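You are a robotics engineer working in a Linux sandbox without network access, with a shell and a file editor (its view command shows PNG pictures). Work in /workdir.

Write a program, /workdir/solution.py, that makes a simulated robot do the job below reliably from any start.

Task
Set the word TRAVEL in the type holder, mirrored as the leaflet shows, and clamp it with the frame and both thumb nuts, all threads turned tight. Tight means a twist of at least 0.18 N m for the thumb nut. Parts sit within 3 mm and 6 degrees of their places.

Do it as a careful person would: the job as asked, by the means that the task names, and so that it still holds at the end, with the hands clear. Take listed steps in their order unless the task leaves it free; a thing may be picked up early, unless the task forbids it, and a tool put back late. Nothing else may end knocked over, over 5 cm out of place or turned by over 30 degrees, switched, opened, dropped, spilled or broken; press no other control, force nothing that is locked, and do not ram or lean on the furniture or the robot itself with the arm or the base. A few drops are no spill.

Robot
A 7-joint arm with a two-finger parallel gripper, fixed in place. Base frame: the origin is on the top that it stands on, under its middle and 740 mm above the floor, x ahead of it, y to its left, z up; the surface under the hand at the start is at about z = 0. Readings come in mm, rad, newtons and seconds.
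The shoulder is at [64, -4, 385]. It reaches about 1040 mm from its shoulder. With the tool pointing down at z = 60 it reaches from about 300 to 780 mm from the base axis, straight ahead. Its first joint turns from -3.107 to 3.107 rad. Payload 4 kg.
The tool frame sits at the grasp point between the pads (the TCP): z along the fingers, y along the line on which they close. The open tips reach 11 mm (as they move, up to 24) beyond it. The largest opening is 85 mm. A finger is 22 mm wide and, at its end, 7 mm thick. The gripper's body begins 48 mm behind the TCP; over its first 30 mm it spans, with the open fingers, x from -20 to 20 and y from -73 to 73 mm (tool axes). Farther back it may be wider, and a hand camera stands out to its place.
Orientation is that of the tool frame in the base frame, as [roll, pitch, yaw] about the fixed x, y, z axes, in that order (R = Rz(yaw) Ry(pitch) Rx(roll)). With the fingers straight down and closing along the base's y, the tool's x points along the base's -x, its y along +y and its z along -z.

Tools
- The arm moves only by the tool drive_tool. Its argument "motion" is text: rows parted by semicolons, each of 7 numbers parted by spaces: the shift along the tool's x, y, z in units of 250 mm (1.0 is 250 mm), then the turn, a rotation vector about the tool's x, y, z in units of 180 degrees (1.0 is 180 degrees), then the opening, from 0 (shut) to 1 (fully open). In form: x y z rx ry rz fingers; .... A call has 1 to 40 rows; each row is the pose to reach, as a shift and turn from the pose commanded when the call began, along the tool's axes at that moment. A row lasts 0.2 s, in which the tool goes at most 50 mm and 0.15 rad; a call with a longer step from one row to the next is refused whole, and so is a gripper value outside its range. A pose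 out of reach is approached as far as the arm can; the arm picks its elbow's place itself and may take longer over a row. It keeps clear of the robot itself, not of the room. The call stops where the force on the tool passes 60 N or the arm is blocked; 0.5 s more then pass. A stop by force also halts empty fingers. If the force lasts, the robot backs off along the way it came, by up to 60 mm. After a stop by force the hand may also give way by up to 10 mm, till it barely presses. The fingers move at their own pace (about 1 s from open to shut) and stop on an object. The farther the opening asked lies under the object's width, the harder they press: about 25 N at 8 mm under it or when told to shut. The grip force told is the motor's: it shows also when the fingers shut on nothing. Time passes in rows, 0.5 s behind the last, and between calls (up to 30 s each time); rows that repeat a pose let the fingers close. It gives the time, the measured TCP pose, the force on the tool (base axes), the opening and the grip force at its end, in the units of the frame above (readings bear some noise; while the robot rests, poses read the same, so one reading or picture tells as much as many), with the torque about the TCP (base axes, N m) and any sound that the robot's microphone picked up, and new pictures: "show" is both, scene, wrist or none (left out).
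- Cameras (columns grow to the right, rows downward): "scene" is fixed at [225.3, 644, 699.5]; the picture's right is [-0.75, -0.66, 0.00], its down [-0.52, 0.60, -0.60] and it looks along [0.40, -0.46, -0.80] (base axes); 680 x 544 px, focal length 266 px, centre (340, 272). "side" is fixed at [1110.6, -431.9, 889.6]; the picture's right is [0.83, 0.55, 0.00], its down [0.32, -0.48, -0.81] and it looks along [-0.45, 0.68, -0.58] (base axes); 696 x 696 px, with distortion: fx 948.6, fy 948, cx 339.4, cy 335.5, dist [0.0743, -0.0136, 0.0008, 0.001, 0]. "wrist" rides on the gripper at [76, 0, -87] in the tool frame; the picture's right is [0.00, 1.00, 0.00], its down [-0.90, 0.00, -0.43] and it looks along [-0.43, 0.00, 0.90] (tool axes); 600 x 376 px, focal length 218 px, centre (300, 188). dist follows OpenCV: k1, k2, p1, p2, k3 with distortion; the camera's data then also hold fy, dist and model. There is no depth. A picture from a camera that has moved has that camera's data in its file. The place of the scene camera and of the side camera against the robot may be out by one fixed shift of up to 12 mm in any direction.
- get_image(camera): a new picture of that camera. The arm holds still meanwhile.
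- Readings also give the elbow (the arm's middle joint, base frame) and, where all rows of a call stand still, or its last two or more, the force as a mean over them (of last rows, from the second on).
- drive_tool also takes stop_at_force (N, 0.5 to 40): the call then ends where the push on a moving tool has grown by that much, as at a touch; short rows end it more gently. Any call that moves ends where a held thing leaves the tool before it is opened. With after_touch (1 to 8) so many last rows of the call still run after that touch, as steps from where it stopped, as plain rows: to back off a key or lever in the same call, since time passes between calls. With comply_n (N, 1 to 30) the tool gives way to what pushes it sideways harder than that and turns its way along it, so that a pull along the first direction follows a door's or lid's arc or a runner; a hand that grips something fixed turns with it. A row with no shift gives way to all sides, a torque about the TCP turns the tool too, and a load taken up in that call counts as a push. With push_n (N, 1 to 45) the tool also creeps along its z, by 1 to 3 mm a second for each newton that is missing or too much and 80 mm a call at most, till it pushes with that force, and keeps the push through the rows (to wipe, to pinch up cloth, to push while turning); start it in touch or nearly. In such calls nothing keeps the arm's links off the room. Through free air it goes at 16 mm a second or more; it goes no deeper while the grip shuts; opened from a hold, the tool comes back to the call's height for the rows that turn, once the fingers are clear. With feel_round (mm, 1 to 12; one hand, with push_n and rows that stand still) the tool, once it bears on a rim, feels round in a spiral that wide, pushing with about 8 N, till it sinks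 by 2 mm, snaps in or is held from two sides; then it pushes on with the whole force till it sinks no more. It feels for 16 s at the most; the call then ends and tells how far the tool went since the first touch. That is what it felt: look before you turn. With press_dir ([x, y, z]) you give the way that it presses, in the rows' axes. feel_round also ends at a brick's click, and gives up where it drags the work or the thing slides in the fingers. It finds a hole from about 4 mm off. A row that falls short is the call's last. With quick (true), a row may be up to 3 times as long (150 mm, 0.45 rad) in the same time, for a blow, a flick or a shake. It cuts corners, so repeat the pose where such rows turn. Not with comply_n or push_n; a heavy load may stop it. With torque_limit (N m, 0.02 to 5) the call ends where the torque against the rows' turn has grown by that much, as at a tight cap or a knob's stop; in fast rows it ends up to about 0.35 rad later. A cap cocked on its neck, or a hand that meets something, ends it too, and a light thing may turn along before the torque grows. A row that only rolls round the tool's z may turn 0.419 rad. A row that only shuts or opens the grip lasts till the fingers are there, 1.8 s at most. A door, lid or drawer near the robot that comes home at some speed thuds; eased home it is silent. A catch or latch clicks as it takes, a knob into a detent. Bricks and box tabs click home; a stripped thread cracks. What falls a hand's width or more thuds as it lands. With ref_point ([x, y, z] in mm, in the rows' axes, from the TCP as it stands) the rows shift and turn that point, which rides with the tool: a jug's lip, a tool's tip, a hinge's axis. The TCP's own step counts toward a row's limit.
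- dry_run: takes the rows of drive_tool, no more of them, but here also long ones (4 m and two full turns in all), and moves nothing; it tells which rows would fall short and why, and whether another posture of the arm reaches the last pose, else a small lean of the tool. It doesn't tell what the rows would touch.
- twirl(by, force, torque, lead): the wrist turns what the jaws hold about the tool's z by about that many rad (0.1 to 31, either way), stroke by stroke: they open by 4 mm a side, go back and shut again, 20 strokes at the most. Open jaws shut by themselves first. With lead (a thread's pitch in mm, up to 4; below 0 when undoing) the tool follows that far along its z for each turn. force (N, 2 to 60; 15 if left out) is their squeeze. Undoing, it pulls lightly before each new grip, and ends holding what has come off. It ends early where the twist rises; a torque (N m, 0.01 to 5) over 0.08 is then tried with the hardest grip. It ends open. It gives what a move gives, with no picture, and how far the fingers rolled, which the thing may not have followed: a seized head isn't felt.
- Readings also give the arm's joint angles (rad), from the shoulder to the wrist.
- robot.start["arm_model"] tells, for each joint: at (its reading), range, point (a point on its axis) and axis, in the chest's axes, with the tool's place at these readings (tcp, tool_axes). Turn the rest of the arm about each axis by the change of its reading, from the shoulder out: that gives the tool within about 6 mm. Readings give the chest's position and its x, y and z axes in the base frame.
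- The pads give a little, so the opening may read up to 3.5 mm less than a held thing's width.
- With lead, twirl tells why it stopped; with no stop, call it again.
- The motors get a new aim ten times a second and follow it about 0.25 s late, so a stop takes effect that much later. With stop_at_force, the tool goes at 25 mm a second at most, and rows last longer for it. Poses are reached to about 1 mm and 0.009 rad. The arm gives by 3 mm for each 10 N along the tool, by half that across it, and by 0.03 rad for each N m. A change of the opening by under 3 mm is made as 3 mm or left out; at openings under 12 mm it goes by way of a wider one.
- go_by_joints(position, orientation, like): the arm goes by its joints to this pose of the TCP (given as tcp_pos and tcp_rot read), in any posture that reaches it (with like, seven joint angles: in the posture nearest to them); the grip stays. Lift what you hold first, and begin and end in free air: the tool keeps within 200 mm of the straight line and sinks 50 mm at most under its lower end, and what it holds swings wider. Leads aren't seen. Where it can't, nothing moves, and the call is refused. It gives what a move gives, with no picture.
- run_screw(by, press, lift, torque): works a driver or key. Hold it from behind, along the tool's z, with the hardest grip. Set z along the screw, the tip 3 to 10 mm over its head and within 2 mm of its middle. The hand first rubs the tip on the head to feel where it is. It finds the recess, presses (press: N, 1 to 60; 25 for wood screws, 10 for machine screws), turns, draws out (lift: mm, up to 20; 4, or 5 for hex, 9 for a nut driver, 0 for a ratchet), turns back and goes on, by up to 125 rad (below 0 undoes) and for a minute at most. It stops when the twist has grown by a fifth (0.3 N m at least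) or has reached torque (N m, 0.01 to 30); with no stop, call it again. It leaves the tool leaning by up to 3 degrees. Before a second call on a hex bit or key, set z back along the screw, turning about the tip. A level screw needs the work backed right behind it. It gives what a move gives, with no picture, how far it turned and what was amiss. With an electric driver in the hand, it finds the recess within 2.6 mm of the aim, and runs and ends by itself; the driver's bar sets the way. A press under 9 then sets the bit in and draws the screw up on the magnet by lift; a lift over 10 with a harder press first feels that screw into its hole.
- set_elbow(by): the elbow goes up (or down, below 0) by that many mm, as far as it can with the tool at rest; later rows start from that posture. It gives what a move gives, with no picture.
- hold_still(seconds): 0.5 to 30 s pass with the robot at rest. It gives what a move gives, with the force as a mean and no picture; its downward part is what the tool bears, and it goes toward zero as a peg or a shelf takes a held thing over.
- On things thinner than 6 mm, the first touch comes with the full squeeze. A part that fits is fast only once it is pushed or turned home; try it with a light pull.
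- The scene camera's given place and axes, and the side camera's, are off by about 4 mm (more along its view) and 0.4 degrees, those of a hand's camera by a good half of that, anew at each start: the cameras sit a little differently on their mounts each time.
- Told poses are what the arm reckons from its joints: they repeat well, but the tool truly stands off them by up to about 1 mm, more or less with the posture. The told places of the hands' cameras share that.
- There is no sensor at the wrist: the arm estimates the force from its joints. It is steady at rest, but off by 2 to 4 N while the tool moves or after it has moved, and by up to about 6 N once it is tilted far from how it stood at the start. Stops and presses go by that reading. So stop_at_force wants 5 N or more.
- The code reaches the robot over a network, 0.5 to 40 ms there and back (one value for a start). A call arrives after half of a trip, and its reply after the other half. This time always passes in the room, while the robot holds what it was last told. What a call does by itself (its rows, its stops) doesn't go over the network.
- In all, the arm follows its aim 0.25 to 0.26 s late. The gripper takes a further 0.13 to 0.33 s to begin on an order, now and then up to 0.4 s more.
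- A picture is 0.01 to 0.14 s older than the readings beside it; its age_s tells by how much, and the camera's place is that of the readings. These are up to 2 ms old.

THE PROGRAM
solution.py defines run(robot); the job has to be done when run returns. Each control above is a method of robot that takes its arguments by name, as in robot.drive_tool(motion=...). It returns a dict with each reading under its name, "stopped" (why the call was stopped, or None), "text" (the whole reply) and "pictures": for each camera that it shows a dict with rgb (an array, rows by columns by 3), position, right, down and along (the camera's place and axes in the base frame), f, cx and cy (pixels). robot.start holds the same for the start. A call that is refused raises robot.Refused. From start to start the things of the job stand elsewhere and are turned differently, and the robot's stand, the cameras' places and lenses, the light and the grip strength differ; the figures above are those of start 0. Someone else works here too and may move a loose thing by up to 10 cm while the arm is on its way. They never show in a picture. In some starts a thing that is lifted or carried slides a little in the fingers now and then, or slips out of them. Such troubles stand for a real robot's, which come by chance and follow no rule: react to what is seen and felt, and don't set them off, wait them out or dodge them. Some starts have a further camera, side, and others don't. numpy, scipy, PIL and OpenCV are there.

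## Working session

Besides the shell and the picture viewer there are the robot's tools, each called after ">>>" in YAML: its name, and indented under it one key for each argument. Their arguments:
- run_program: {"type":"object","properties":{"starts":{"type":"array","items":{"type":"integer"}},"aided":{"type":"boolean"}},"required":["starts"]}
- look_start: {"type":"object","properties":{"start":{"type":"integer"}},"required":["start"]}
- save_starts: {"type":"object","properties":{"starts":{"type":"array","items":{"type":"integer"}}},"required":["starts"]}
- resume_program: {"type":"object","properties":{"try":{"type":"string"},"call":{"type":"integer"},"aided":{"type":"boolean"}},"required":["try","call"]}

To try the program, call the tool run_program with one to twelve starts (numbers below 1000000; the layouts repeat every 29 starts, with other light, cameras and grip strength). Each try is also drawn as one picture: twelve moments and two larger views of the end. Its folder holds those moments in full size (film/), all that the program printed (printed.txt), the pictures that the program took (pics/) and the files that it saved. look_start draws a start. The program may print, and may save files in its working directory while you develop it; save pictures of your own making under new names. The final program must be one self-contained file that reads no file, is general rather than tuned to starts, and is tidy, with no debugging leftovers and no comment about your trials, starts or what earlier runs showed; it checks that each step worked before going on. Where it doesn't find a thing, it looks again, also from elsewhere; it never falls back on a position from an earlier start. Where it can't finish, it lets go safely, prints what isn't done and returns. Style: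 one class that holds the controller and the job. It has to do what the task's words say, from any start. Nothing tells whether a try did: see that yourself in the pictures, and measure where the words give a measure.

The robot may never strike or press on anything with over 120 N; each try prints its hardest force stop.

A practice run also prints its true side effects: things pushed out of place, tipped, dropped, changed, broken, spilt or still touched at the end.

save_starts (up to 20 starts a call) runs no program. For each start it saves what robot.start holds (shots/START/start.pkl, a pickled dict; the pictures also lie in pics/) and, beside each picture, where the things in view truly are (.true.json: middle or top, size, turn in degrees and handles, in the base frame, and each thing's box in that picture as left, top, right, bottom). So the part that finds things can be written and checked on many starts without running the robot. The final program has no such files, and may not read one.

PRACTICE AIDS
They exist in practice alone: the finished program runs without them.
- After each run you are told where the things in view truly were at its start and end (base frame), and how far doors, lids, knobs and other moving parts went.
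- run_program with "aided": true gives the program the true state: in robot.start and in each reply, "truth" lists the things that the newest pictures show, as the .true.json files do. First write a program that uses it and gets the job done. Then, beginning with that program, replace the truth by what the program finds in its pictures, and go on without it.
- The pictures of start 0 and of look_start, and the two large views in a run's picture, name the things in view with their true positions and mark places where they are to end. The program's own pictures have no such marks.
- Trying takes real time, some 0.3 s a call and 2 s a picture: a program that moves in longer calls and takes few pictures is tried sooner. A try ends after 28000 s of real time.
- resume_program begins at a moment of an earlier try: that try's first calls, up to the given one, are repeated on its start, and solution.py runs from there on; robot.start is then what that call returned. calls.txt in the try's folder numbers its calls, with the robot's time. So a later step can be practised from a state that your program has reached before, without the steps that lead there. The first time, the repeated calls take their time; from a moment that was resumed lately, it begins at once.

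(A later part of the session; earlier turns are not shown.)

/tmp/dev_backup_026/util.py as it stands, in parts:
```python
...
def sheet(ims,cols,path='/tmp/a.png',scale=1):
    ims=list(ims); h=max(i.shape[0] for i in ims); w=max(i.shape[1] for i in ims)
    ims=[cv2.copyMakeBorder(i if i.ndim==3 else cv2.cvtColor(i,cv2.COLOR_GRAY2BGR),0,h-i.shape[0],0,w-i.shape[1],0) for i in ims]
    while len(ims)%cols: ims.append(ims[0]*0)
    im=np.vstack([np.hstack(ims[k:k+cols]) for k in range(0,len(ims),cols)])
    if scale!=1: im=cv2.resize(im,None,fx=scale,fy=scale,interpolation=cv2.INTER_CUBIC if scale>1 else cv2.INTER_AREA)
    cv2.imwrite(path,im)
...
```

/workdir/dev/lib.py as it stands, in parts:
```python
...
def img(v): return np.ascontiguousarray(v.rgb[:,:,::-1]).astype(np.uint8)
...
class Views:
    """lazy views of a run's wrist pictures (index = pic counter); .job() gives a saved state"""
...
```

```bash
cd /workdir; n=$(grep -n "^lay_frame" runs/030_start121/log.txt | head -1 | cut -d: -f1); sed -n "$n,\$p" runs/030_start121/log.txt | sed 's/row \[.*\] frame/frame/' | cut -c1-210 | head -n 120
```

```text
lay_frame [] t=511 call=279 pic=82
  fetch [frame, <(4, 4)>] t=511 call=279 pic=82
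    find [frame] t=511 call=279 pic=82
      examine_frame [<frame [101.0, -110.6, 0.0] 149.5>] t=511 call=279 pic=82
      -> [<frame [100.5, -111.4, 0.0] 149.5>] 
    -> <frame [100.5, -111.4, 0.0] 149.5> 
    pick [<frame [100.5, -111.4, 0.0] 149.5>, [541.9, 519.9, 42.1, 194.4, 0.0], 36, 48] t=515 call=283 pic=84
      feel [[0, 0, -32.00]] t=523 call=285 pic=84
      -> -0.40 tcp(H) [100.8, -111.3, 41.7] F(H) [-2.5, 0.4, 1.9] w 48.4 
  measure_held [] t=539 call=290 pic=84
  -> None grip [-0.34, 0.0, 42.97] pitch 0.2 truth-est(tool) [0.7, 0.5, -1.8] tilt 0
  feel [[0, 0, -21.04]] t=540 call=292 pic=85
  -> 2.12 tcp(H) [0.4, 0.3, 66.1] F(H) [-0.2, -1.3, 2.1] w 36.0 
  release [] t=544 call=293 pic=85
  -> <frame [0.1, 0.3, 23.1] 0.1> tcp(H) [0.5, 0.3, 93.9] F(H) [1.4, -0.4, 1.1] w 44.4 
check_holder [] t=546 call=295 pic=85
-> None frame <frame [0.7, 0.1, 23.3] 0.2> nuts [] tight set()
start_nut [1] t=554 call=300 pic=87
  fetch [nut, <(4, 4)>] t=554 call=300 pic=87
    find [nut] t=554 call=300 pic=87
      examine [[371.5, 604.5, 8.1]] t=554 call=300 pic=87
        recognise_fallen [[<view>, <view>], [371.5, 604.5, 14.5]] t=559 call=304 pic=89
        -> [nut, <(4, 4)>] 
      -> [<nut [39.2, 68.6, 0.2] -44.9>] 
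    -> <nut [39.2, 68.6, 0.2] -44.9> 
    pick [<nut [39.2, 68.6, 0.2] -44.9>, [371.4, 604.2, 27.6, 45.0, 0.0], 26, 32] t=582 call=313 pic=93
      POSTURE [ 56.  70.  -3.  43.   3.  67. 149.] [ 63.  71.   0.  45.   0.  63. -18.]
      STOP the held thing left the tool; the commanded pose is now the measured one 31.6
    !! pick: the arm was the held thing left the tool; the commanded pose is now the measured one
  !! fetch: the arm was the held thing left the tool; the commanded pose is now the measured one
!! start_nut: the arm was the held thing left the tool; the commanded pose is now the measured one
recover [] t=594 call=316 pic=93
check_holder [] t=596 call=318 pic=93
-> None frame <frame [-2.2, 0.2, 23.8] 0.1> nuts [] tight set()
start_nut [1] t=603 call=323 pic=95
  fetch [nut, <(4, 4)>] t=603 call=323 pic=95
    find [nut] t=603 call=323 pic=95
      examine [[371.4, 604.2, 8.3]] t=603 call=323 pic=95
        recognise_fallen [[<view>, <view>], [356.4, 616.2, 14.5]] t=607 call=327 pic=97
      -> [<spot [37.0, 87.7, 0.0] -44.9>] 
      examine [[663.9, 617.8, 8.1]] t=607 call=327 pic=97
      -> [<nut [254.9, -128.4, 0.0] -44.9>] 
    -> <nut [254.9, -128.4, 0.0] -44.9> 
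    shift_part [<nut [254.9, -128.4, 0.0] -44.9>, <(4, 4)>] t=617 call=331 pic=99
      pick [<nut [254.9, -128.4, 0.0] -44.9>, [660.7, 614.3, 31.1, 45.0, 30.0], 26, 38.59] t=624 call=336 pic=101
        feel [[0, 0, -31.95]] t=633 call=339 pic=101
        -> -0.36 tcp(H) [251.3, -128.5, 30.7] F(H) [0.9, 0.2, 0.3] w 38.4 
      set_down [[526.6, 460.1, 31.1, 45.0, 30.0]] t=639 call=342 pic=101
        feel [[0, 0, -37.92]] t=644 call=345 pic=101
        -> 4.64 tcp(H) [47.9, -142.9, 31.7] F(H) [-2.8, -1.6, 6.7] w 25.6 
        release [] t=651 call=347 pic=101
        -> <nut [51.5, -142.8, -0.4] -45.1> tcp(H) [47.3, -143.1, 56.9] F(H) [-0.4, -0.2, 0.3] w 34.4 
    find [nut] t=654 call=349 pic=101
      examine [[529.2, 463.1, 7.7]] t=654 call=349 pic=101
      -> [<nut [51.7, -143.0, 0.0] -44.9>] 
    -> <nut [51.7, -143.0, 0.0] -44.9> 
    pick [<nut [51.7, -143.0, 0.0] -44.9>, [529.5, 463.1, 27.4, 45.0, 0.0], 26, 38] t=662 call=357 pic=103
      feel [[0, 0, -31.87]] t=670 call=361 pic=103
      -> -0.25 tcp(H) [51.4, -143.0, 27.1] F(H) [0.4, 0.4, 1.0] w 38.4 
  measure_held [] t=683 call=365 pic=103
  -> None grip [-0.22, 0.0, 26.9] pitch 0.0 truth-est(tool) [0.2, 0.1, 0.3] tilt 0
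  feel [[0, 0, -15]] t=684 call=367 pic=104
  -> 7.91 tcp(H) [95.0, -0.8, 62.6] F(H) [-0.4, -0.1, 0.4] w 25.2 stopped in row 11: the force on the tool
  measure_held [] t=687 call=368 pic=104
  -> None grip [0.69, 0.0, 27.2] pitch 0.0 truth-est(tool) [-0.7, -0.4, 0.4] tilt 0
  feel [[0, 0, 9]] t=696 call=371 pic=105
  -> 7.92 tcp(H) [94.7, -0.5, 61.7] F(H) [-1.3, -4.1, 2.0] w 25.2 stopped in row 13: the force on the tool
  release [] t=700 call=372 pic=105
  -> <nut [94.2, -1.2, 34.5] -173.7> tcp(H) [94.9, 0.8, 91.6] F(H) [-1.0, -0.6, 1.5] w 34.4 
check_holder [] t=702 call=374 pic=105
-> None frame <frame [-2.2, 0.2, 23.8] 0.1> nuts [<nut [95.2, -0.0, 33.8] 0.0>] tight set()
tighten_nut [1] t=708 call=379 pic=107
  feel [[0, 0, -25.00]] t=717 call=381 pic=107
  -> -0.25 tcp(H) [94.9, 0.0, 58.6] F(H) [-1.4, -0.9, 2.9] w 38.4 
      twirl [459.4, 593.7, 56.9] [  59.   80.   16.   28.  -17.   73. -156.] 38.4 15.359 6 | None | ['mean force: [1.32, -0.4, 0.33]', 'fingers rolled: 15.359', 'strokes: 6']
  feel [[0, 0, -25.00]] t=793 call=385 pic=107
  -> -0.55 tcp(H) [94.4, -0.2, 58.3] F(H) [0.4, -0.8, 2.9] w 38.4 
      twirl [459.8, 594.3, 56.3] [  58.   81.   15.   25.  -16.   76. -156.] 38.4 15.359 6 | None | ['mean force: [-0.19, 0.09, 1.63]', 'fingers rolled: 15.359', 'strokes: 6']
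  feel [[0, 0, -25.00]] t=868 call=389 pic=107
  -> -0.25 tcp(H) [95.0, -0.3, 58.6] F(H) [-0.1, 0.6, 1.2] w 38.4 
      twirl [459.4, 594.5, 58.5] [ 58.  80.   8.  26.  -8.  74. -78.] 39.6 2.129 3 | the twist at the wrist rose to the torque asked for | ['mean force: [1.1, 0.76, 1.06]', 'fingers rolled: 2.129', 'strokes: 3'
  feel [[0, 0, -25.00]] t=894 call=394 pic=107
  -> -0.05 tcp(H) [94.8, 0.1, 58.8] F(H) [-0.9, -2.2, 2.7] w 39.6 
      twirl [459.6, 594.4, 58.8] [ 56.  80.   0.  26.   0.  74. -17.] 39.6 0.297 2 | the twist at the wrist rose to the torque asked for | ['mean force: [0.23, -1.0, 0.18]', 'fingers rolled: 0.297', 'strokes: 2
check_holder [] t=911 call=397 pic=107
-> None frame <frame [-2.2, 0.2, 23.8] 0.1> nuts [<nut [95.2, -0.6, 28.5] 0.0>] tight {1}
start_nut [-1] t=921 call=403 pic=109
  fetch [nut, <(4, 4)>] t=921 call=403 pic=109
    find [nut] t=921 call=403 pic=109
      examine [[10.9, 317.4, 14.5]] t=921 call=403 pic=109
        recognise_fallen [[<view>, <view>], [22.9, 323.4, 14.5]] t=928 call=408 pic=111
      -> [<spot [-405.9, 115.5, 0.0] -44.9>] 
      survey [] t=928 call=408 pic=111
      REFUSED go_by_joints it found no way there; nothing moved [ 63.  21.   1. 124.  -9.  38. 134.] [ 85.  22.   0. 114.   0.  45. 134.] [ 94. 374. 243.]
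      -> None <spot [-416.5, 117.6, 0.0] -44.9>0.24 <F [-191.4, 2.8, 6.0] -0.2> <K [-190.4, -110.3, 6.0] -0.4> <spot [34.6, 86.8, 0.0] -44.9>0.16
      examine [[355.3, 613.8, 14.5]] t=960 call=427 pic=118
      -> [<nut [33.9, 81.4, 0.0] -44.9>] 
    -> <nut [33.9, 81.4, 0.0] -44.9> 
    pick [<nut [33.9, 81.4, 0.0] -44.9>, [358.5, 609.5, 27.4, 60.0, 0.0], 26, 38] t=965 call=431 pic=120
      feel [[0, 0, -32.02]] t=972 call=434 pic=120
      -> 26.05 tcp(H) [34.9, 81.7, 53.4] F(H) [-0.4, -1.0, 2.0] w 38.0 stopped in row 6: the force on the tool 
    !! pick: the fingers didn't get hold of the nut
  !! fetch: the fingers didn't get hold of the nut
!! start_nut: the fingers didn't get hold of the nut
recover [] t=973 call=435 pic=120
check_holder [] t=975 call=437 pic=120
-> None frame <frame [-2.2, 0.2, 23.8] 0.1> nuts [<nut [95.9, -0.4, 26.7] 0.0>] tight {1}
start_nut [-1] t=984 call=442 pic=122
  fetch [nut, <(4, 4)>] t=984 call=442 pic=122
    find [nut] t=984 call=442 pic=122
      examine [[358.5, 609.5, 8.1]] t=984 call=442 pic=122
        recognise_fallen [[<view>, <view>], [355.5, 612.5, 14.5]] t=989 call=446 pic=124
      -> [<spot [33.9, 85.7, 0.0] -44.9>] 
      examine [[13.9, 317.4, 14.5]] t=989 call=446 pic=124
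        recognise_fallen [[<view>, <view>], [7.9, 311.4, 14.5]] t=997 call=451 pic=126
      -> [<spot [-425.0, 117.6, 0.0] -44.9>] 
      survey [] t=997 call=451 pic=126
      -> None <spot [-418.6, 119.7, 0.0] -44.9>0.16 <F [-191.4, 2.8, 6.0] -0.2> <K [-190.4, -110.3, 6.0] -0.4> <spot [34.6, 86.8, 0.0] -44.9>0.24
      examine [[355.3, 613.8, 14.5]] t=1029 call=469 pic=133
      -> [<nut [33.1, 82.5, 0.0] -44.9>] 
```

```bash
cd /workdir; cat > /tmp/v.py <<'E'
exec(open('/workdir/dev/lib.py').read())
V=Views('030_start121')
sheet([img(V[i]) for i in (86,88,89,94,95,96,97,98)],2)
E
python /tmp/v.py; sed -n '312,318p' runs/030_start121/calls.txt | cut -c1-400
```

```text
312 581.9 s go_by_joints
313 581.9 s get_image
314 591.5 s drive_tool
315 592.4 s go_by_joints
316 594.0 s go_by_joints
317 594.9 s drive_tool
318 595.9 s drive_tool
```

View /tmp/a.png

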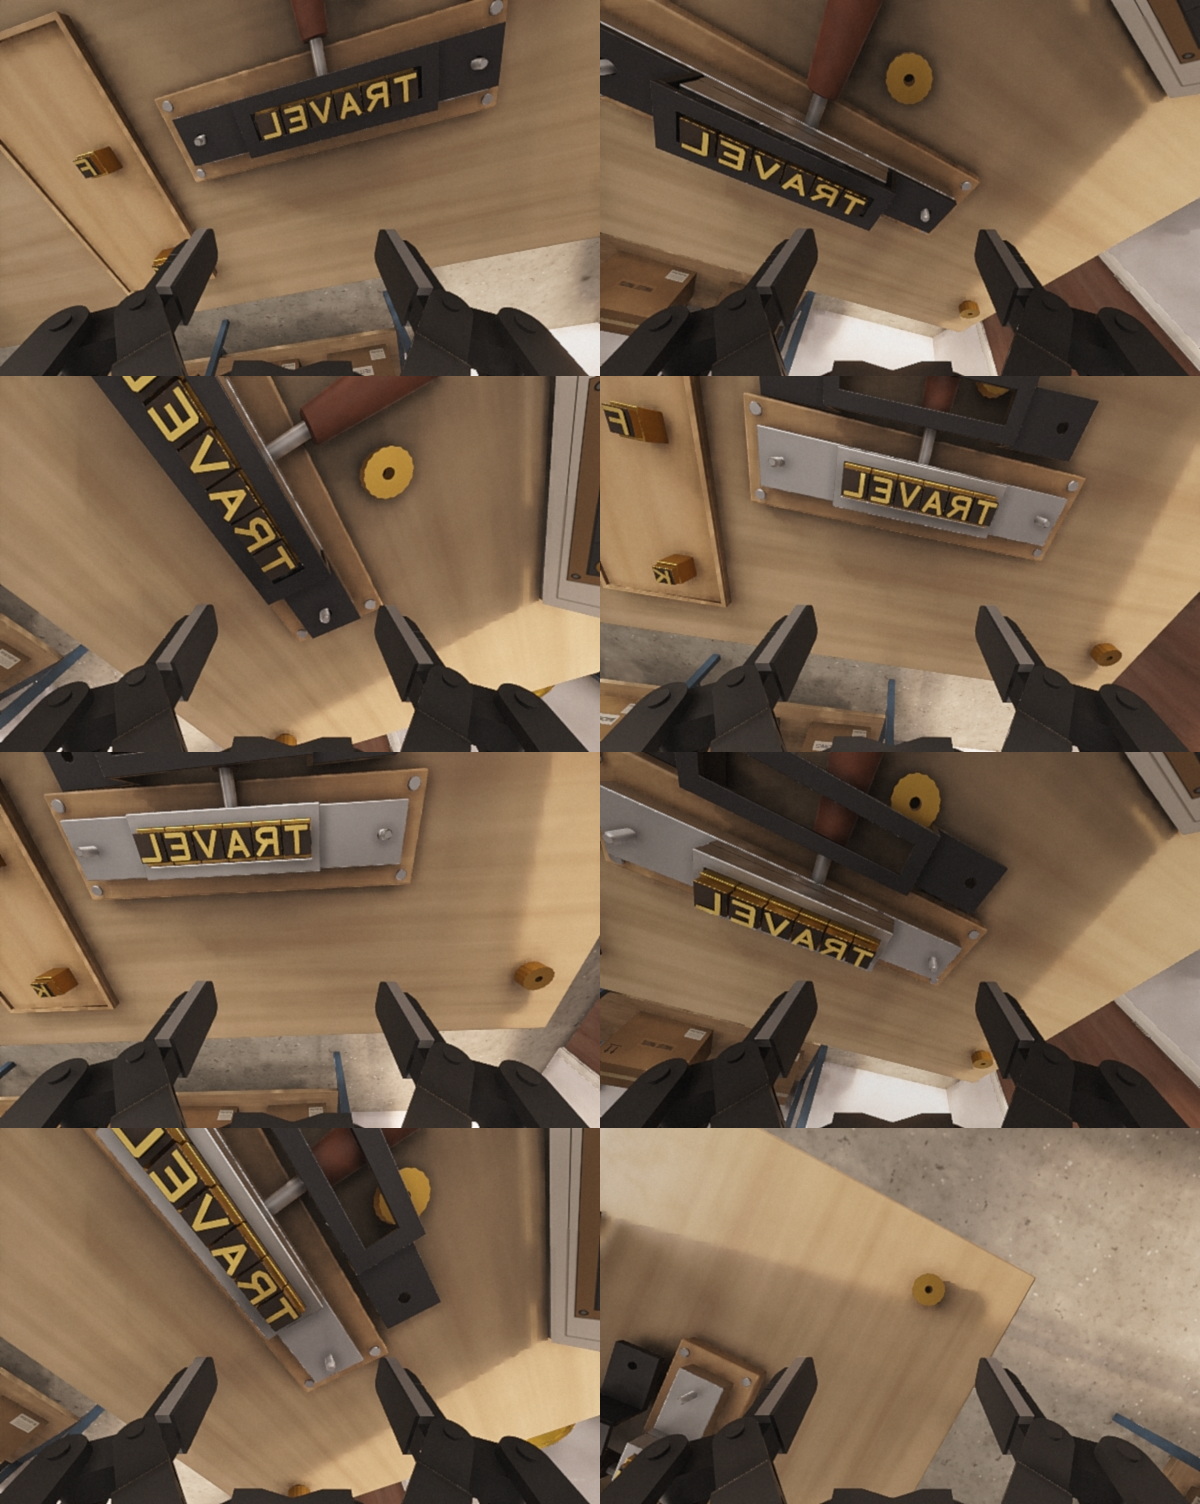

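```bash
cd /workdir; wc -l dev/p*.py; cat dev/p7_job.py
```

```text
  127 dev/p1_geom.py
  147 dev/p2_cam.py
   42 dev/p3_holder.py
  230 dev/p4_parts.py
   51 dev/p5_leaflet.py
  232 dev/p6_arm.py
  792 dev/p7_job.py
 1621 total


# ---------------------------------------------------------------- the job

NUT_TORQUE, NUT_PITCH = 0.35, 1.0
MOST_TRIES = 8

# In the holder's axes. What stands beyond the work area isn't looked at, so a fence keeps the hand off it.
WORK_AREA = box((-540, 440), (-260, 340), 99)
INNER_AREA = box((-540, 250), (-150, 340), 999)
FENCE = np.vstack([outline(*[rectangle((-600, 560), (-420, 480), z) for z in spread(10, 110, 25)], step=25)[:, :3],
                   grid([-680], spread(-420, 480, 25), spread(110, 280, 25))])
STRETCHES = ([(x, (-190, 20), 290, 150) for x in (200, 20, -170, -360)]
             + [(-350, (0, 220), 330, 60), (-60, (-20, 140), 330, 150), (200, (-20, 140), 330, 100)])


class Typesetter:
    """The controller and the job. A step that goes wrong raises RuntimeError and is tried afresh."""

    def __init__(self, robot):
        self.robot = robot
        self.reply = robot.start
        self.aim = self.tool
        self.opening = min(self.reply["gripper_width"], WIDE_OPEN)
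        self.open_view = make_view(robot.start["pictures"]["wrist"], self.tool, WIDE_OPEN)
        self.mount = np.zeros(6)
        self.holder = self.leaflet = self.wood = None
        self.loose, self.held = [], None
        self.row, self.frame, self.nuts, self.tight = [], None, {}, set()
        self.missed = []
        self.surveys = 0

    # ------------------------------------------------------------ moving

    @property
    def tool(self):
        pose = shift(*self.reply["tcp_pos"])
        pose[:3, :3] = Rotation.from_euler("xyz", self.reply["tcp_rot"]).as_matrix()
        return pose

    @property
    def stance(self):
        return stance_of(self.aim)

    @property
    def joints(self):
        return np.degrees(self.reply["joint angles"])

    @property
    def height(self):
        """Of the lowest point of the hand and what it holds."""
        return lowest(self.aim, self.held.width if self.held else self.opening, self.held)

    def lost_hold(self):
        return self.held is not None and self.reply["gripper_width"] < self.held.width - 5

    def take_reply(self, reply, aim, touch_wanted=False):
        """Note how a move toward the aim ended. Returns whether it was stopped."""
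        self.reply, stopped = reply, reply["stopped"]
        self.aim = self.tool if stopped or np.linalg.norm((self.tool - aim)[:3, 3]) > 10 else aim
        if self.lost_hold():
            raise RuntimeError(f"the {self.held.kind} has left the fingers")
        if stopped and not touch_wanted:
            raise RuntimeError(f"the arm was {stopped}")
        return bool(stopped)

    def drive(self, poses, **options):
        """One row for each of the tool's poses. Returns whether a touch ended the call."""
        rows = [[*step[:3, 3] / 250, *rotation_of(step) / 180, self.opening / WIDE_OPEN]
                for step in inverse(self.aim) @ poses]
        motion = "; ".join(" ".join(f"{value:.5f}" for value in row) for row in rows)
        return self.take_reply(self.robot.drive_tool(motion=motion, **options), poses[-1], bool(options))

    def swing(self, pose, joints):
        """Go to the pose by the joints, which end near these angles; if that is refused, the same way by rows."""
        angles = Rotation.from_matrix(pose[:3, :3]).as_euler("xyz")
        try:
            self.take_reply(self.robot.go_by_joints(position=pose[:3, 3].tolist(), orientation=angles.tolist(),
                                                    like=np.radians(joints).tolist()), pose)
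        except self.robot.Refused:
            self.follow(sweep(self.joints, joints))
        if np.linalg.norm((self.tool - pose)[:3, 3]) > 20:
            raise RuntimeError("the arm fell short of its aim")

    def follow(self, poses, **options):
        """Pass through the tool's poses, a few at a call. Returns whether a touch ended the way."""
        calls = [poses[first:first + 24] for first in range(0, len(poses), 24)]
        return any(self.drive(rows + rows[-1:], **options) for rows in calls)

    def move(self, goal):
        """Go straight to a stance nearby, through free air."""
        for limit in (1.2, 1.2, 4.0):
            self.follow(straight(self.stance, goal, 15 if self.held else 25))
            if abs(change(stance_of(self.tool), goal)).max() < limit:
                error = inverse(self.aim) @ self.tool
                self.aim = self.aim @ nudge(0.3 * np.r_[error[:3, 3], rotation_of(error)])
                return
            self.aim = self.tool
        raise RuntimeError("the arm fell short of its aim")

    def rise(self, height):
        if height > 0:
            self.move(raised(self.stance, height))

    def rise_to(self, height):
        """Lift the hand's lowest point to that height, or as near to it as the arm reaches."""
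        lifts = np.arange(height - self.height, 0, -10)
        self.rise(next((lift for lift in lifts if reachable(raised(self.stance, lift), 0)), 0))

    def feel(self, way, force=6.0, step=1.5):
        """Creep along the way (x, y, z) till something is touched. Returns how much of the way is left."""
        goal = self.stance + [*way, 0, 0]
        self.follow(straight(self.stance, goal, step), stop_at_force=force)
        return (goal[:3] - self.tool[:3, 3]) @ way / np.linalg.norm(way)

    def lower_to(self, z, **options):
        return self.feel([0, 0, min(z - self.stance[2], -0.1)], **options)

    def fingers(self, opening):
        if abs(opening - self.opening) > 0.5:
            self.opening = opening
            self.drive([self.aim] * 3)
        return self.reply["gripper_width"]

    def obstacles(self, without=None):
        """Points all over the known things."""
        parts = [*self.loose, *self.row, *self.nuts.values(), self.frame]
        things = [(self.holder, HOLDER.cloud), (self.holder, FENCE), (self.leaflet, LEAFLET.cloud)]
        things += [(part.pose, shape_of(part.kind).cloud) for part in parts if part and part is not without]
        return np.vstack([ROBOT] + [apply(pose, cloud) for pose, cloud in things if pose is not None])

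    def outlying(self, places):
        """How far these places lie outside the inner part of the work area, toward the table's edges."""
        return box_distance(apply(inverse(self.holder), places), [INNER_AREA]).clip(0)

    def route(self, goal):
        """A way to the goal, or None. A held part is kept well over the table, if that can be done."""
        ends = np.array([self.stance[:3], goal[:3]])

        def over_table(place):
            leeway = self.outlying(ends) - 0.3 * np.linalg.norm((ends - place)[:, :2], axis=1)
            return self.outlying([place])[0] < 10 + max(0, *leeway)

        plan = partial(plan_route, self.stance, self.joints, goal, self.held.width if self.held else self.opening,
                       self.obstacles(), self.held, 300 if self.leaflet is None else 35)
        return self.held and plan(over_table) or plan()

    def travel(self, goal, route=None):
        """Go to the stance, over and around the things on the table."""
        route = route or self.route(goal)
        if route is None:
            raise RuntimeError("there is no free way for the hand")
        way, end = route
        passes = [joints for a, b in zip([self.joints, *way], way) if abs(b - a).max() > 0.3
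                  for joints in between(a, b, [45] * 6 + [360])]
        for joints in passes[:-1]:
            self.swing(tool_at(joints), joints)
        self.swing(tool_pose(end), way[-1])
        if abs(change(stance_of(self.tool), goal)).max() > 2:
            self.move(goal)

    # ------------------------------------------------------------ taking pictures

    def picture(self):
        picture = self.robot.get_image(camera="wrist")["pictures"]["wrist"]
        view = make_view(picture, self.tool, self.reply["gripper_width"])
        view.camera = view.told @ nudge(self.mount)
        view.stuff = None if self.wood is None else brass_and_dark(view, self.wood)
        return view

    def view_from(self, eyes, points):
        """A picture that shows the points, from the cheapest of the eyes (cost, place) that can be reached."""
        seat = inverse(self.open_view.tool) @ self.open_view.told
        free = self.open_view.free.astype(np.float32)
        cloud, here = self.obstacles(), self.stance
        if self.leaflet is not None:
            eyes = [eye for eye in eyes if not behind_leaflet(self.leaflet, eye[1], [points.mean(0)])[0]]
        turns = grid(here[3] + np.arange(-180, 180, 15), [here[4], 0, -10, 10, -20, 20, 30, 40])
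        twists = wrap(turns[:, 0] - heading(points.mean(0) - SHOULDER))
        turn_costs = 0.02 * abs(twists - self.joints[6]) + 0.05 * abs(turns[:, 1] - here[4]) + 0.15 * abs(turns[:, 1])
        blocked = 0
        for index in np.argsort(np.add.outer([cost for cost, _ in eyes], turn_costs), axis=None):
            eye, (yaw, lean) = eyes[index // len(turns)][1], turns[index % len(turns)]
            stance = np.r_[eye - apply(tool_pose([0, 0, 0, yaw, lean]), seat[:3, 3]), yaw, lean]
            tool = tool_pose(stance)
            if (sample(free, project(self.open_view, points, tool @ seat)).min() < 0.99 or not reachable(stance, 8)
                    or lowest(tool, WIDE_OPEN) < 50 or clearance(tool, WIDE_OPEN, cloud) < 15):
                continue
            route = self.route(stance)
            if route:
                self.travel(stance, route)
                self.fingers(WIDE_OPEN)
                return self.picture()
            blocked += 1
            if blocked > 3:
                break
        return None

    def view_near(self, eye, points, leeway=(0, 45, 90, 150)):
        """A picture of the points from the eye, or from as near to it as can be."""
        eyes = [(0.08 * size + 0.12 * rise, eye + offset + [0, 0, rise])
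                for size in leeway for offset in ring(size, 0, 8 if size else 1) for rise in (0, 40, 100)]
        return self.view_from(eyes, points)

    def stereo(self, points, height):
        """Two pictures of the points: from that high above them, and from a little aside."""
        middle = points.mean(0)
        first = self.view_near(middle + [(25, 0, -25)[self.surveys % 3], 0, height], points)
        if first:
            places = first.camera[:3, 3] + ring(0.4 * height, 0, 12)
            eyes = [(0.03 * np.linalg.norm((place - middle)[:2]) + 0.1 * rise, place + [0, 0, rise])
                    for place in places for rise in (0, 40)]
            second = self.view_from(eyes, points)
            if second:
                return [first, second]
        raise RuntimeError("the camera can't get a look at a part")

    def overlook(self, stretches, aside=0.0):
        """Pictures from above of stretches of the table, each as x, two ys, height and half width."""
        views = [self.view_near(apply(self.holder, [x + aside, np.mean(ys), height]),
                                apply(self.holder, grid([x - width, x + width], ys, [0])))
                 for x, ys, height, width in stretches]
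        return [view for view in views if view]

    # ------------------------------------------------------------ finding the holder

    def locate_holder(self):
        """Sweep the table from above till the holder shows."""
        self.rise(360 - self.stance[2])
        self.fingers(WIDE_OPEN)
        here = heading(wrist_of(self.stance))
        for out, bearing in product((500, 380), sorted(range(-80, 81, 40), key=lambda bearing: abs(bearing - here))):
            self.travel(np.r_[(SHOULDER + apply(turn(z=bearing), [out, 0, 0]))[:2], 360, bearing, 12])
            pose, score = find_holder(self.picture())
            if score > 0.65:
                self.holder = pose
                return
        raise RuntimeError("the type holder is nowhere to be seen")

    def locate_leaflet(self):
        """The leaflet is the one tall thing near the holder: the hand stays high till it is found."""
        views = []
        for x in (0, -220, 120, -100):
            views += self.overlook([(x, (-20, 190), 450, 45)])
            pose, score = find_leaflet(views, self.holder) if len(views) > 1 else (None, 0.0)
            if score > 0.15:
                self.leaflet = fit_edges(views, pose, LEAFLET, (4, 3, 2))[0]
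                return views
        raise RuntimeError("the leaflet is nowhere to be seen")

    def calibrate(self, high_views):
        """Measure the holder and the camera's seat on the hand together, from all sides."""
        views = []
        for x, twist, z in ((-90, -120, 115), (90, -45, 115), (-40, 0, 200), (-90, 45, 115), (60, 120, 115)):
            middle = apply(self.holder, [x, 0, z])
            yaw = heading(middle - SHOULDER) + twist
            stance = np.r_[middle - apply(turn(z=yaw), [20, 0, 0]), yaw, 0]
            if reachable(stance, 4) and clearance(tool_pose(stance), WIDE_OPEN, self.obstacles()) > 15:
                self.travel(stance)
                views.append(self.picture())
        for start in [self.holder] + [find_holder(view)[0] for view in views[2:3]]:
            for view in views:
                view.camera = view.told
            holder, mount, share = fit_edges(views, start, HOLDER, (12, 8, 4, 2, 2, 2), mount=np.zeros(6))
            if len(views) >= 3 and share > 0.45:
                break
        else:
            raise RuntimeError("the holder's edges don't fit")
        self.holder, self.mount = holder, mount
        for view in high_views:
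            view.camera = view.told @ nudge(mount)
        self.leaflet = fit_edges(high_views, self.leaflet, LEAFLET, (4, 3, 2))[0]
        table = apply(holder, grid(spread(-350, 200, 10), spread(-150, 100, 10), [0]))
        colours = [sample(view.colour, project(view, table[in_sight(view, table)])) for view in views + high_views]
        self.wood = np.median(np.vstack(colours), 0)

    def prepare(self):
        self.locate_holder()
        self.calibrate(self.locate_leaflet())

    # ------------------------------------------------------------ finding the parts

    def surface(self, points):
        """The height of the table, or of the holder and the frame on it, at these points."""
        local = apply(inverse(self.holder), points)[:, :2]
        boxes = HOLDER.boxes + ([corners + [0, 0, BAR_TOP] for corners in FRAME.boxes] if self.frame else [])
        return np.max([high[2] * ((local >= low[:2]) & (local <= high[:2])).all(1) for low, high in boxes], 0)

    def levels_at(self, place):
        """The heights on which a thing near this place may rest."""
        levels = set(self.surface(place + ring(10, 0, 8)))
        levels |= {floor for top, floor in ((0, BOARD_TOP), (SLOT_TOP, SLOT_FLOOR)) if top in levels}
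        return sorted(levels)

    def lump_at(self, place, kind="spot", sure=1.0):
< truncated lines 305-500 >
... - extra) / 4 + 3 * again + strain(stance) / 100

    def pick(self, part, stance, width, opening):
        """Take the part with the hand at this stance, which counts as a miss until the part is held."""
        self.missed.append(stance)
        self.fingers(opening)
        self.travel(raised(stance, 32))
        if self.lower_to(stance[2], force=8, step=3) > 1.8 or not width - 3 < self.fingers(0) < opening - 3:
            self.fingers(opening)
            raise RuntimeError(f"the fingers didn't get hold of the {part.kind}")
        self.missed.pop()
        self.forget(part)
        self.held = part
        part.width, part.taken = width, stance
        part.grip = inverse(tool_pose(stance)) @ part.pose
        part.grip[::2, 3] = (inverse(self.tool) @ part.pose)[::2, 3]
        self.rise(45)

    def release(self):
        part, self.held = self.held, None
        part.pose = self.tool @ part.grip
        self.fingers(max(part.width, self.reply["gripper_width"]) + 8)
        self.rise(30)
        return part

    def set_down(self, stance):
        """Put the held part on the table, with the hand near this stance."""
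        self.travel(raised(stance, 34))
        if self.lower_to(stance[2] - 4) > 17:
            raise RuntimeError(f"something is in the way of the {self.held.kind}")
        part = self.release()
        self.loose.append(self.lump_at(centre_of(part)) if part.kind == "sort" else part)

    def bare_places(self, part):
        """Stretch by stretch: points of the table, and how much bare table lies around each."""
        xs, ys = spread(-450, 330, 3), spread(-230, 130, 3)
        points = apply(self.holder, grid(xs, ys, [0]))
        nearest = np.clip(apply(inverse(self.holder), centre_of(part))[0] - 80, -350, 0)
        for x in (nearest, -350, -120, 60):
            views = [view for aside in (-50, 50) for view in self.overlook([(x, (-190, 20), 300, 150)], aside)]
            plain = map_table(views, [plain_wood(view, self.wood) for view in views], points, self.leaflet)
            bare = np.pad((np.nan_to_num(plain) > 0.6).reshape(len(xs), -1), 1).astype(np.uint8)
            yield points, 3 * cv2.distanceTransform(bare, cv2.DIST_L2, 5)[1:-1, 1:-1].ravel()

    def shift_part(self, part, seat):
        """Set the part down, upright if it can be, where the hand can take it from straight above."""
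        def handy(moved):
            """Whether the next grip on the part will bring it on: a quarter turn, or the way to its seat."""
            if upright(moved):
                return part.kind == "sort" or self.setting_plan(moved, seat, cloud)
            return moved.turned or any(strain(stance_of(moved.pose @ grip)) < 60 for grip in turning[:12])

        cloud, grips, ways = self.obstacles(part), [], carrying_grips(part)
        turning = [inverse(part.pose) @ tool_pose(stance) for _, stance, _, angle in ways if angle]
        for cost, stance, width, angle in ways:
            access = self.access(stance, max(width, span_of(part, stance)), cloud) if len(grips) < 40 else None
            if access:
                grips.append((cost + access[1], stance, width, access[0], angle))
        if not grips:
            raise RuntimeError(f"the hand can't get at the {part.kind}")
        grips.sort(key=lambda grip: grip[0])
        for points, room in self.bare_places(part):
            tree = cKDTree(points[:, :2])
            out = np.linalg.norm(points[:, :2] - SHOULDER[:2], axis=1)
            places = points[(room > 32) & (out > 380) & (out < 660)][::23]
            costs = np.linalg.norm(places - centre_of(part), axis=1) + 30 * self.outlying(places)
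            places = places[np.argsort(costs)][:120]
            for (_, stance, width, opening, angle), place in product(grips[:12], places):
                moved = SimpleNamespace(kind=part.kind, grip=inverse(tool_pose(stance)) @ part.pose, turned=angle)
                for yaw in stance[3] + np.array(sorted(range(-180, 180, 15), key=abs)):
                    goal = np.array([0, 0, 0, yaw, stance[4] + angle], float)
                    body = apply(tool_pose(goal) @ moved.grip, shape_of(part.kind).cloud)
                    goal[:3] = place - [*body.mean(0)[:2], body[:, 2].min()]
                    moved.pose = tool_pose(goal) @ moved.grip
                    if (reachable(goal, 10) and reachable(raised(goal, 45), 10)
                            and room[tree.query((body[::7] + goal[:3])[:, :2])[1]].min() > 14
                            and clearance(tool_pose(goal), opening, cloud, moved) > 15 and handy(moved)):
                        self.pick(part, stance, width, opening)
                        return self.set_down(goal)
        raise RuntimeError(f"there is no bare place for the {part.kind}")

    def setting_plan(self, part, seat, cloud):
        """The best stance, width and opening for taking the part so that it can be put on the seat, or None."""
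        plans = []
        for cost, stance, width in setting_grips(part):
            there = stance_of(seat @ inverse(part.pose) @ tool_pose(stance))
            access = self.access(stance, width, cloud) if part.kind == "nut" or reachable(there, 4) else None
            if access:
                cost += access[1] + (0 if part.kind == "nut" else strain(there) / 80)
                plans.append((cost, stance, width, access[0]))
        return min(plans, key=lambda plan: plan[0])[1:] if plans else None

    def fetch(self, kind, seat):
        """Take a part of this kind so that the hand can put it on the seat."""
        for _ in range(MOST_TRIES):
            part = self.find(kind)
            plan = part.kind == kind and upright(part) and self.setting_plan(part, seat, self.obstacles(part))
            if plan:
                return self.pick(part, *plan)
            self.shift_part(part, seat)
        raise RuntimeError(f"the {kind} can't be taken from above")

    def measure_held(self, resting_at=None):
        """See where the part sits between the fingers.

        A small part's slide along the line of sight doesn't show, unless the part rests at a known height.
        """
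        part, view = self.held, self.picture()
        view.free[3:-60, 3:-3] = True
        pose = view.tool @ part.grip
        if resting_at is not None:
            pose[2, 3] = resting_at
        if part.kind in GLYPHS:
            pose, score = max((fit_glyph([view], pose @ shift(x), part.kind, (0, 1)) for x in (0, -3, 3, -6, 6)),
                              key=lambda fit: fit[1])
        else:
            free = (0, 1, 2, 4) if part.kind == "frame" else (0, 1)
            pose, _, score = fit_edges([view], pose, shape_of(part.kind), (10, 6, 4, 3, 2, 2), free)
        if score < 0.5:
            raise RuntimeError(f"the {part.kind} sits badly in the fingers")
        grip = inverse(view.tool) @ pose
        slide = (grip - part.grip)[:3, 3] * [1, 0, 1]
        if part.kind != "frame" and resting_at is None:
            sight = (inverse(view.tool) @ view.camera - grip)[:3, 3] * [1, 0, 1]
            slide -= sight * (slide @ sight) / (sight @ sight)
        grip[:3, 3] = part.grip[:3, 3] + slide
        part.grip = grip

    def stance_for(self, pose):
        """The stance that brings the held part to this pose."""
        return stance_of(pose @ inverse(self.held.grip))

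    def held_in_holder(self):
        return apply(inverse(self.holder), (self.tool @ self.held.grip)[:3, 3])

    # ------------------------------------------------------------ the steps

    def close_up(self):
        """Slide the held sort along the slot till it bears on the row."""
        for _ in range(2):
            way = seat_x(len(self.row)) + 6 - self.held_in_holder()[0]
            if self.feel(self.holder[:3, 0] * max(way, 1), force=5, step=0.6) < 8.5:
                break

    def set_sort(self):
        letter = WORD[len(self.row)]
        x = apply(inverse(self.holder), self.row[-1].pose[:3, 3])[0] - 16 if self.row else seat_x(0)
        entry = self.holder @ shift(x - 5.5, 0, SLOT_TOP)
        self.fetch(letter, entry)
        self.travel(self.stance_for(entry @ shift(z=18)))
        for aside in (0, 1.2, -1.2, 2.2, -2.2):
            self.measure_held()
            above = self.stance_for(entry @ shift(0, aside, 18))
            self.move(above)
            if letter == WORD[-1]:
                # The last gap is barely wider than the sort: find it from the top of the slot's end wall.
                self.lower_to(above[2] - 23)
                self.rise(2)
                self.close_up()
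            self.lower_to(SLOT_TOP + 1.5 + finger_tip(20), force=7)
            if self.held_in_holder()[2] < SLOT_TOP - 3.5:
                if letter != WORD[-1]:
                    self.close_up()
                self.row.append(self.release())
                return
            self.rise(above[2] - self.stance[2])
        raise RuntimeError(f"the {letter} doesn't go into the slot")

    def lay_frame(self):
        seat = self.holder @ shift(z=BAR_TOP)
        self.fetch("frame", seat)
        seat = min((seat, seat @ turn(z=180)), key=lambda pose: strain(self.stance_for(pose)))
        self.travel(self.stance_for(seat @ shift(z=36)))
        for offset in [(0, 0, 0), *ring(1.2, 0, 4), *ring(2.4, 0, 6)]:
            self.measure_held()
            home = self.stance_for(seat @ shift(*offset))
            self.move(raised(home, 18))
            if self.lower_to(home[2] - 3, force=8) < 5.5:
                self.frame = self.release()
                return
            self.rise(home[2] + 18 - self.stance[2])
        raise RuntimeError("the frame doesn't go down over the studs")

    def start_nut(self, side):
        """Set a nut on the stud and turn it on till it holds against a light pull."""
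        stud = self.holder @ shift(side * STUD_X, 0, STUD_TOP)
        outward = heading(stud[:3, 3] - SHOULDER)

        def over_stud(twist, height):
            stance = np.array([0, 0, 0, outward + twist, 0.0])
            stance[:3] = stud[:3, 3] + [0, 0, height] - apply(tool_pose(stance), self.held.grip[:3, 3])
            return stance

        self.fetch("nut", stud)
        self.travel(over_stud(140, 20))
        self.measure_held()
        for tries in range(6):
            self.move(over_stud(140, 7))
            self.feel([0, 0, -15], force=5, step=1)
            self.measure_held(resting_at=STUD_TOP - 0.3)
            if apart(self.tool @ self.held.grip, stud) < 1.6 + 0.3 * tries:
                self.follow([tool_pose(over_stud(140 - angle, -1.5 - NUT_PITCH * angle / 360))
                             for angle in range(7, 281, 7)])
                if self.feel([0, 0, 9], force=9, step=0.7) > 4:
                    self.nuts[side] = self.release()
                    return
                self.rise(20)
                self.travel(over_stud(140, 20))
            else:
                self.rise(4)
        raise RuntimeError("the nut's thread doesn't catch")

    def twirl_nut(self, side):
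        """One spell of strokes on the nut, begun with the arm unwound. Returns how firmly it held, from 0 to 2."""
        place = apply(self.holder, [side * STUD_X, 0, NUT_SEAT + 6 + finger_tip(26)])
        stance = np.r_[place, heading(place - SHOULDER), 0]
        self.fingers(38)
        self.travel(raised(stance, 25))
        if self.lower_to(stance[2], force=8, step=3) > 2.5:
            raise RuntimeError("the fingers can't get down around the nut")
        self.reply = reply = self.robot.twirl(by=25, force=15, torque=NUT_TORQUE, lead=NUT_PITCH)
        self.aim, self.opening = self.tool, reply["gripper_width"]
        self.fingers(max(self.opening, 38))
        self.rise(30)
        if "hold nothing" in reply["text"]:
            del self.nuts[side]
            raise RuntimeError("the nut isn't on its stud")
        if "rose to the torque" in reply["text"] or "turns too hard" in reply["text"]:
            return 2
        # On a seated nut the fingers may slip before the torque is reached; the strokes then stay short.
        return int(not reply["stopped"] and reply["fingers rolled"] < 2 * reply["strokes"])

    def tighten_nut(self, side):
        """Run the nut down and twist it tight, then try it again."""
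        firmness = 0
        for _ in range(8):
            held = self.twirl_nut(side)
            firmness = firmness + held if held else 0
            if firmness >= 3:
                return self.tight.add(side)
        raise RuntimeError("the nut doesn't come tight")

    def recover(self):
        """After a mishap: note where a lost part may lie, put a held one back, and lift the hand."""
        if self.lost_hold():
            part, self.held = self.held, None
            part.pose = self.tool @ part.grip
            place = centre_of(part)
            part.pose = level(*place[:2], 0, heading(part.pose[:3, 0]))
            self.loose.append(part if part.kind == "frame" else self.lump_at(place))
        if self.held:
            self.rise(20)
            self.set_down(self.held.taken)
        self.rise_to(80)

    def withdraw(self):
        """Let go of what may still be held, on whatever is below, and take the hand clear."""
        if self.held and not self.lost_hold():
            self.feel([0, 0, -self.height - 5])
            self.release()
        self.held = None
        self.rise_to(150)

    def undone(self):
        """What is still to do, in order: each as its name and its step."""
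        steps = [("find the holder", self.prepare)] if self.wood is None else []
        steps += [(f"set the {letter}", self.set_sort) for letter in WORD[len(self.row):]]
        if not self.frame:
            steps.append(("lay the frame on", self.lay_frame))
        for side, name in ((1, "first"), (-1, "second")):
            if side not in self.nuts:
                steps.append((f"start the {name} nut", partial(self.start_nut, side)))
            if side not in self.tight:
                steps.append((f"tighten the {name} nut", partial(self.tighten_nut, side)))
        return steps

    def attempt(self, name, step):
        try:
            step()
        except (RuntimeError, self.robot.Refused) as trouble:
            print(f"Trouble with the step '{name}': {trouble}.")
            return False
        return True

    def work(self):
        tries = Counter()
        while self.undone():
            name, step = self.undone()[0]
            tries[name] += 1
            if tries[name] > MOST_TRIES:
                break
            if not any(self.attempt(*way) for way in [(name, step)] + [("recover", self.recover)] * 3) and self.held:
                break
            if step != self.prepare:
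                self.attempt("check the holder", self.check_holder)
        self.attempt("withdraw", self.withdraw)
        left = [name for name, _ in self.undone()]
        print(f"Not done: {', '.join(left)}." if left else "The word is set and clamped.")


def run(robot):
    Typesetter(robot).work()
```

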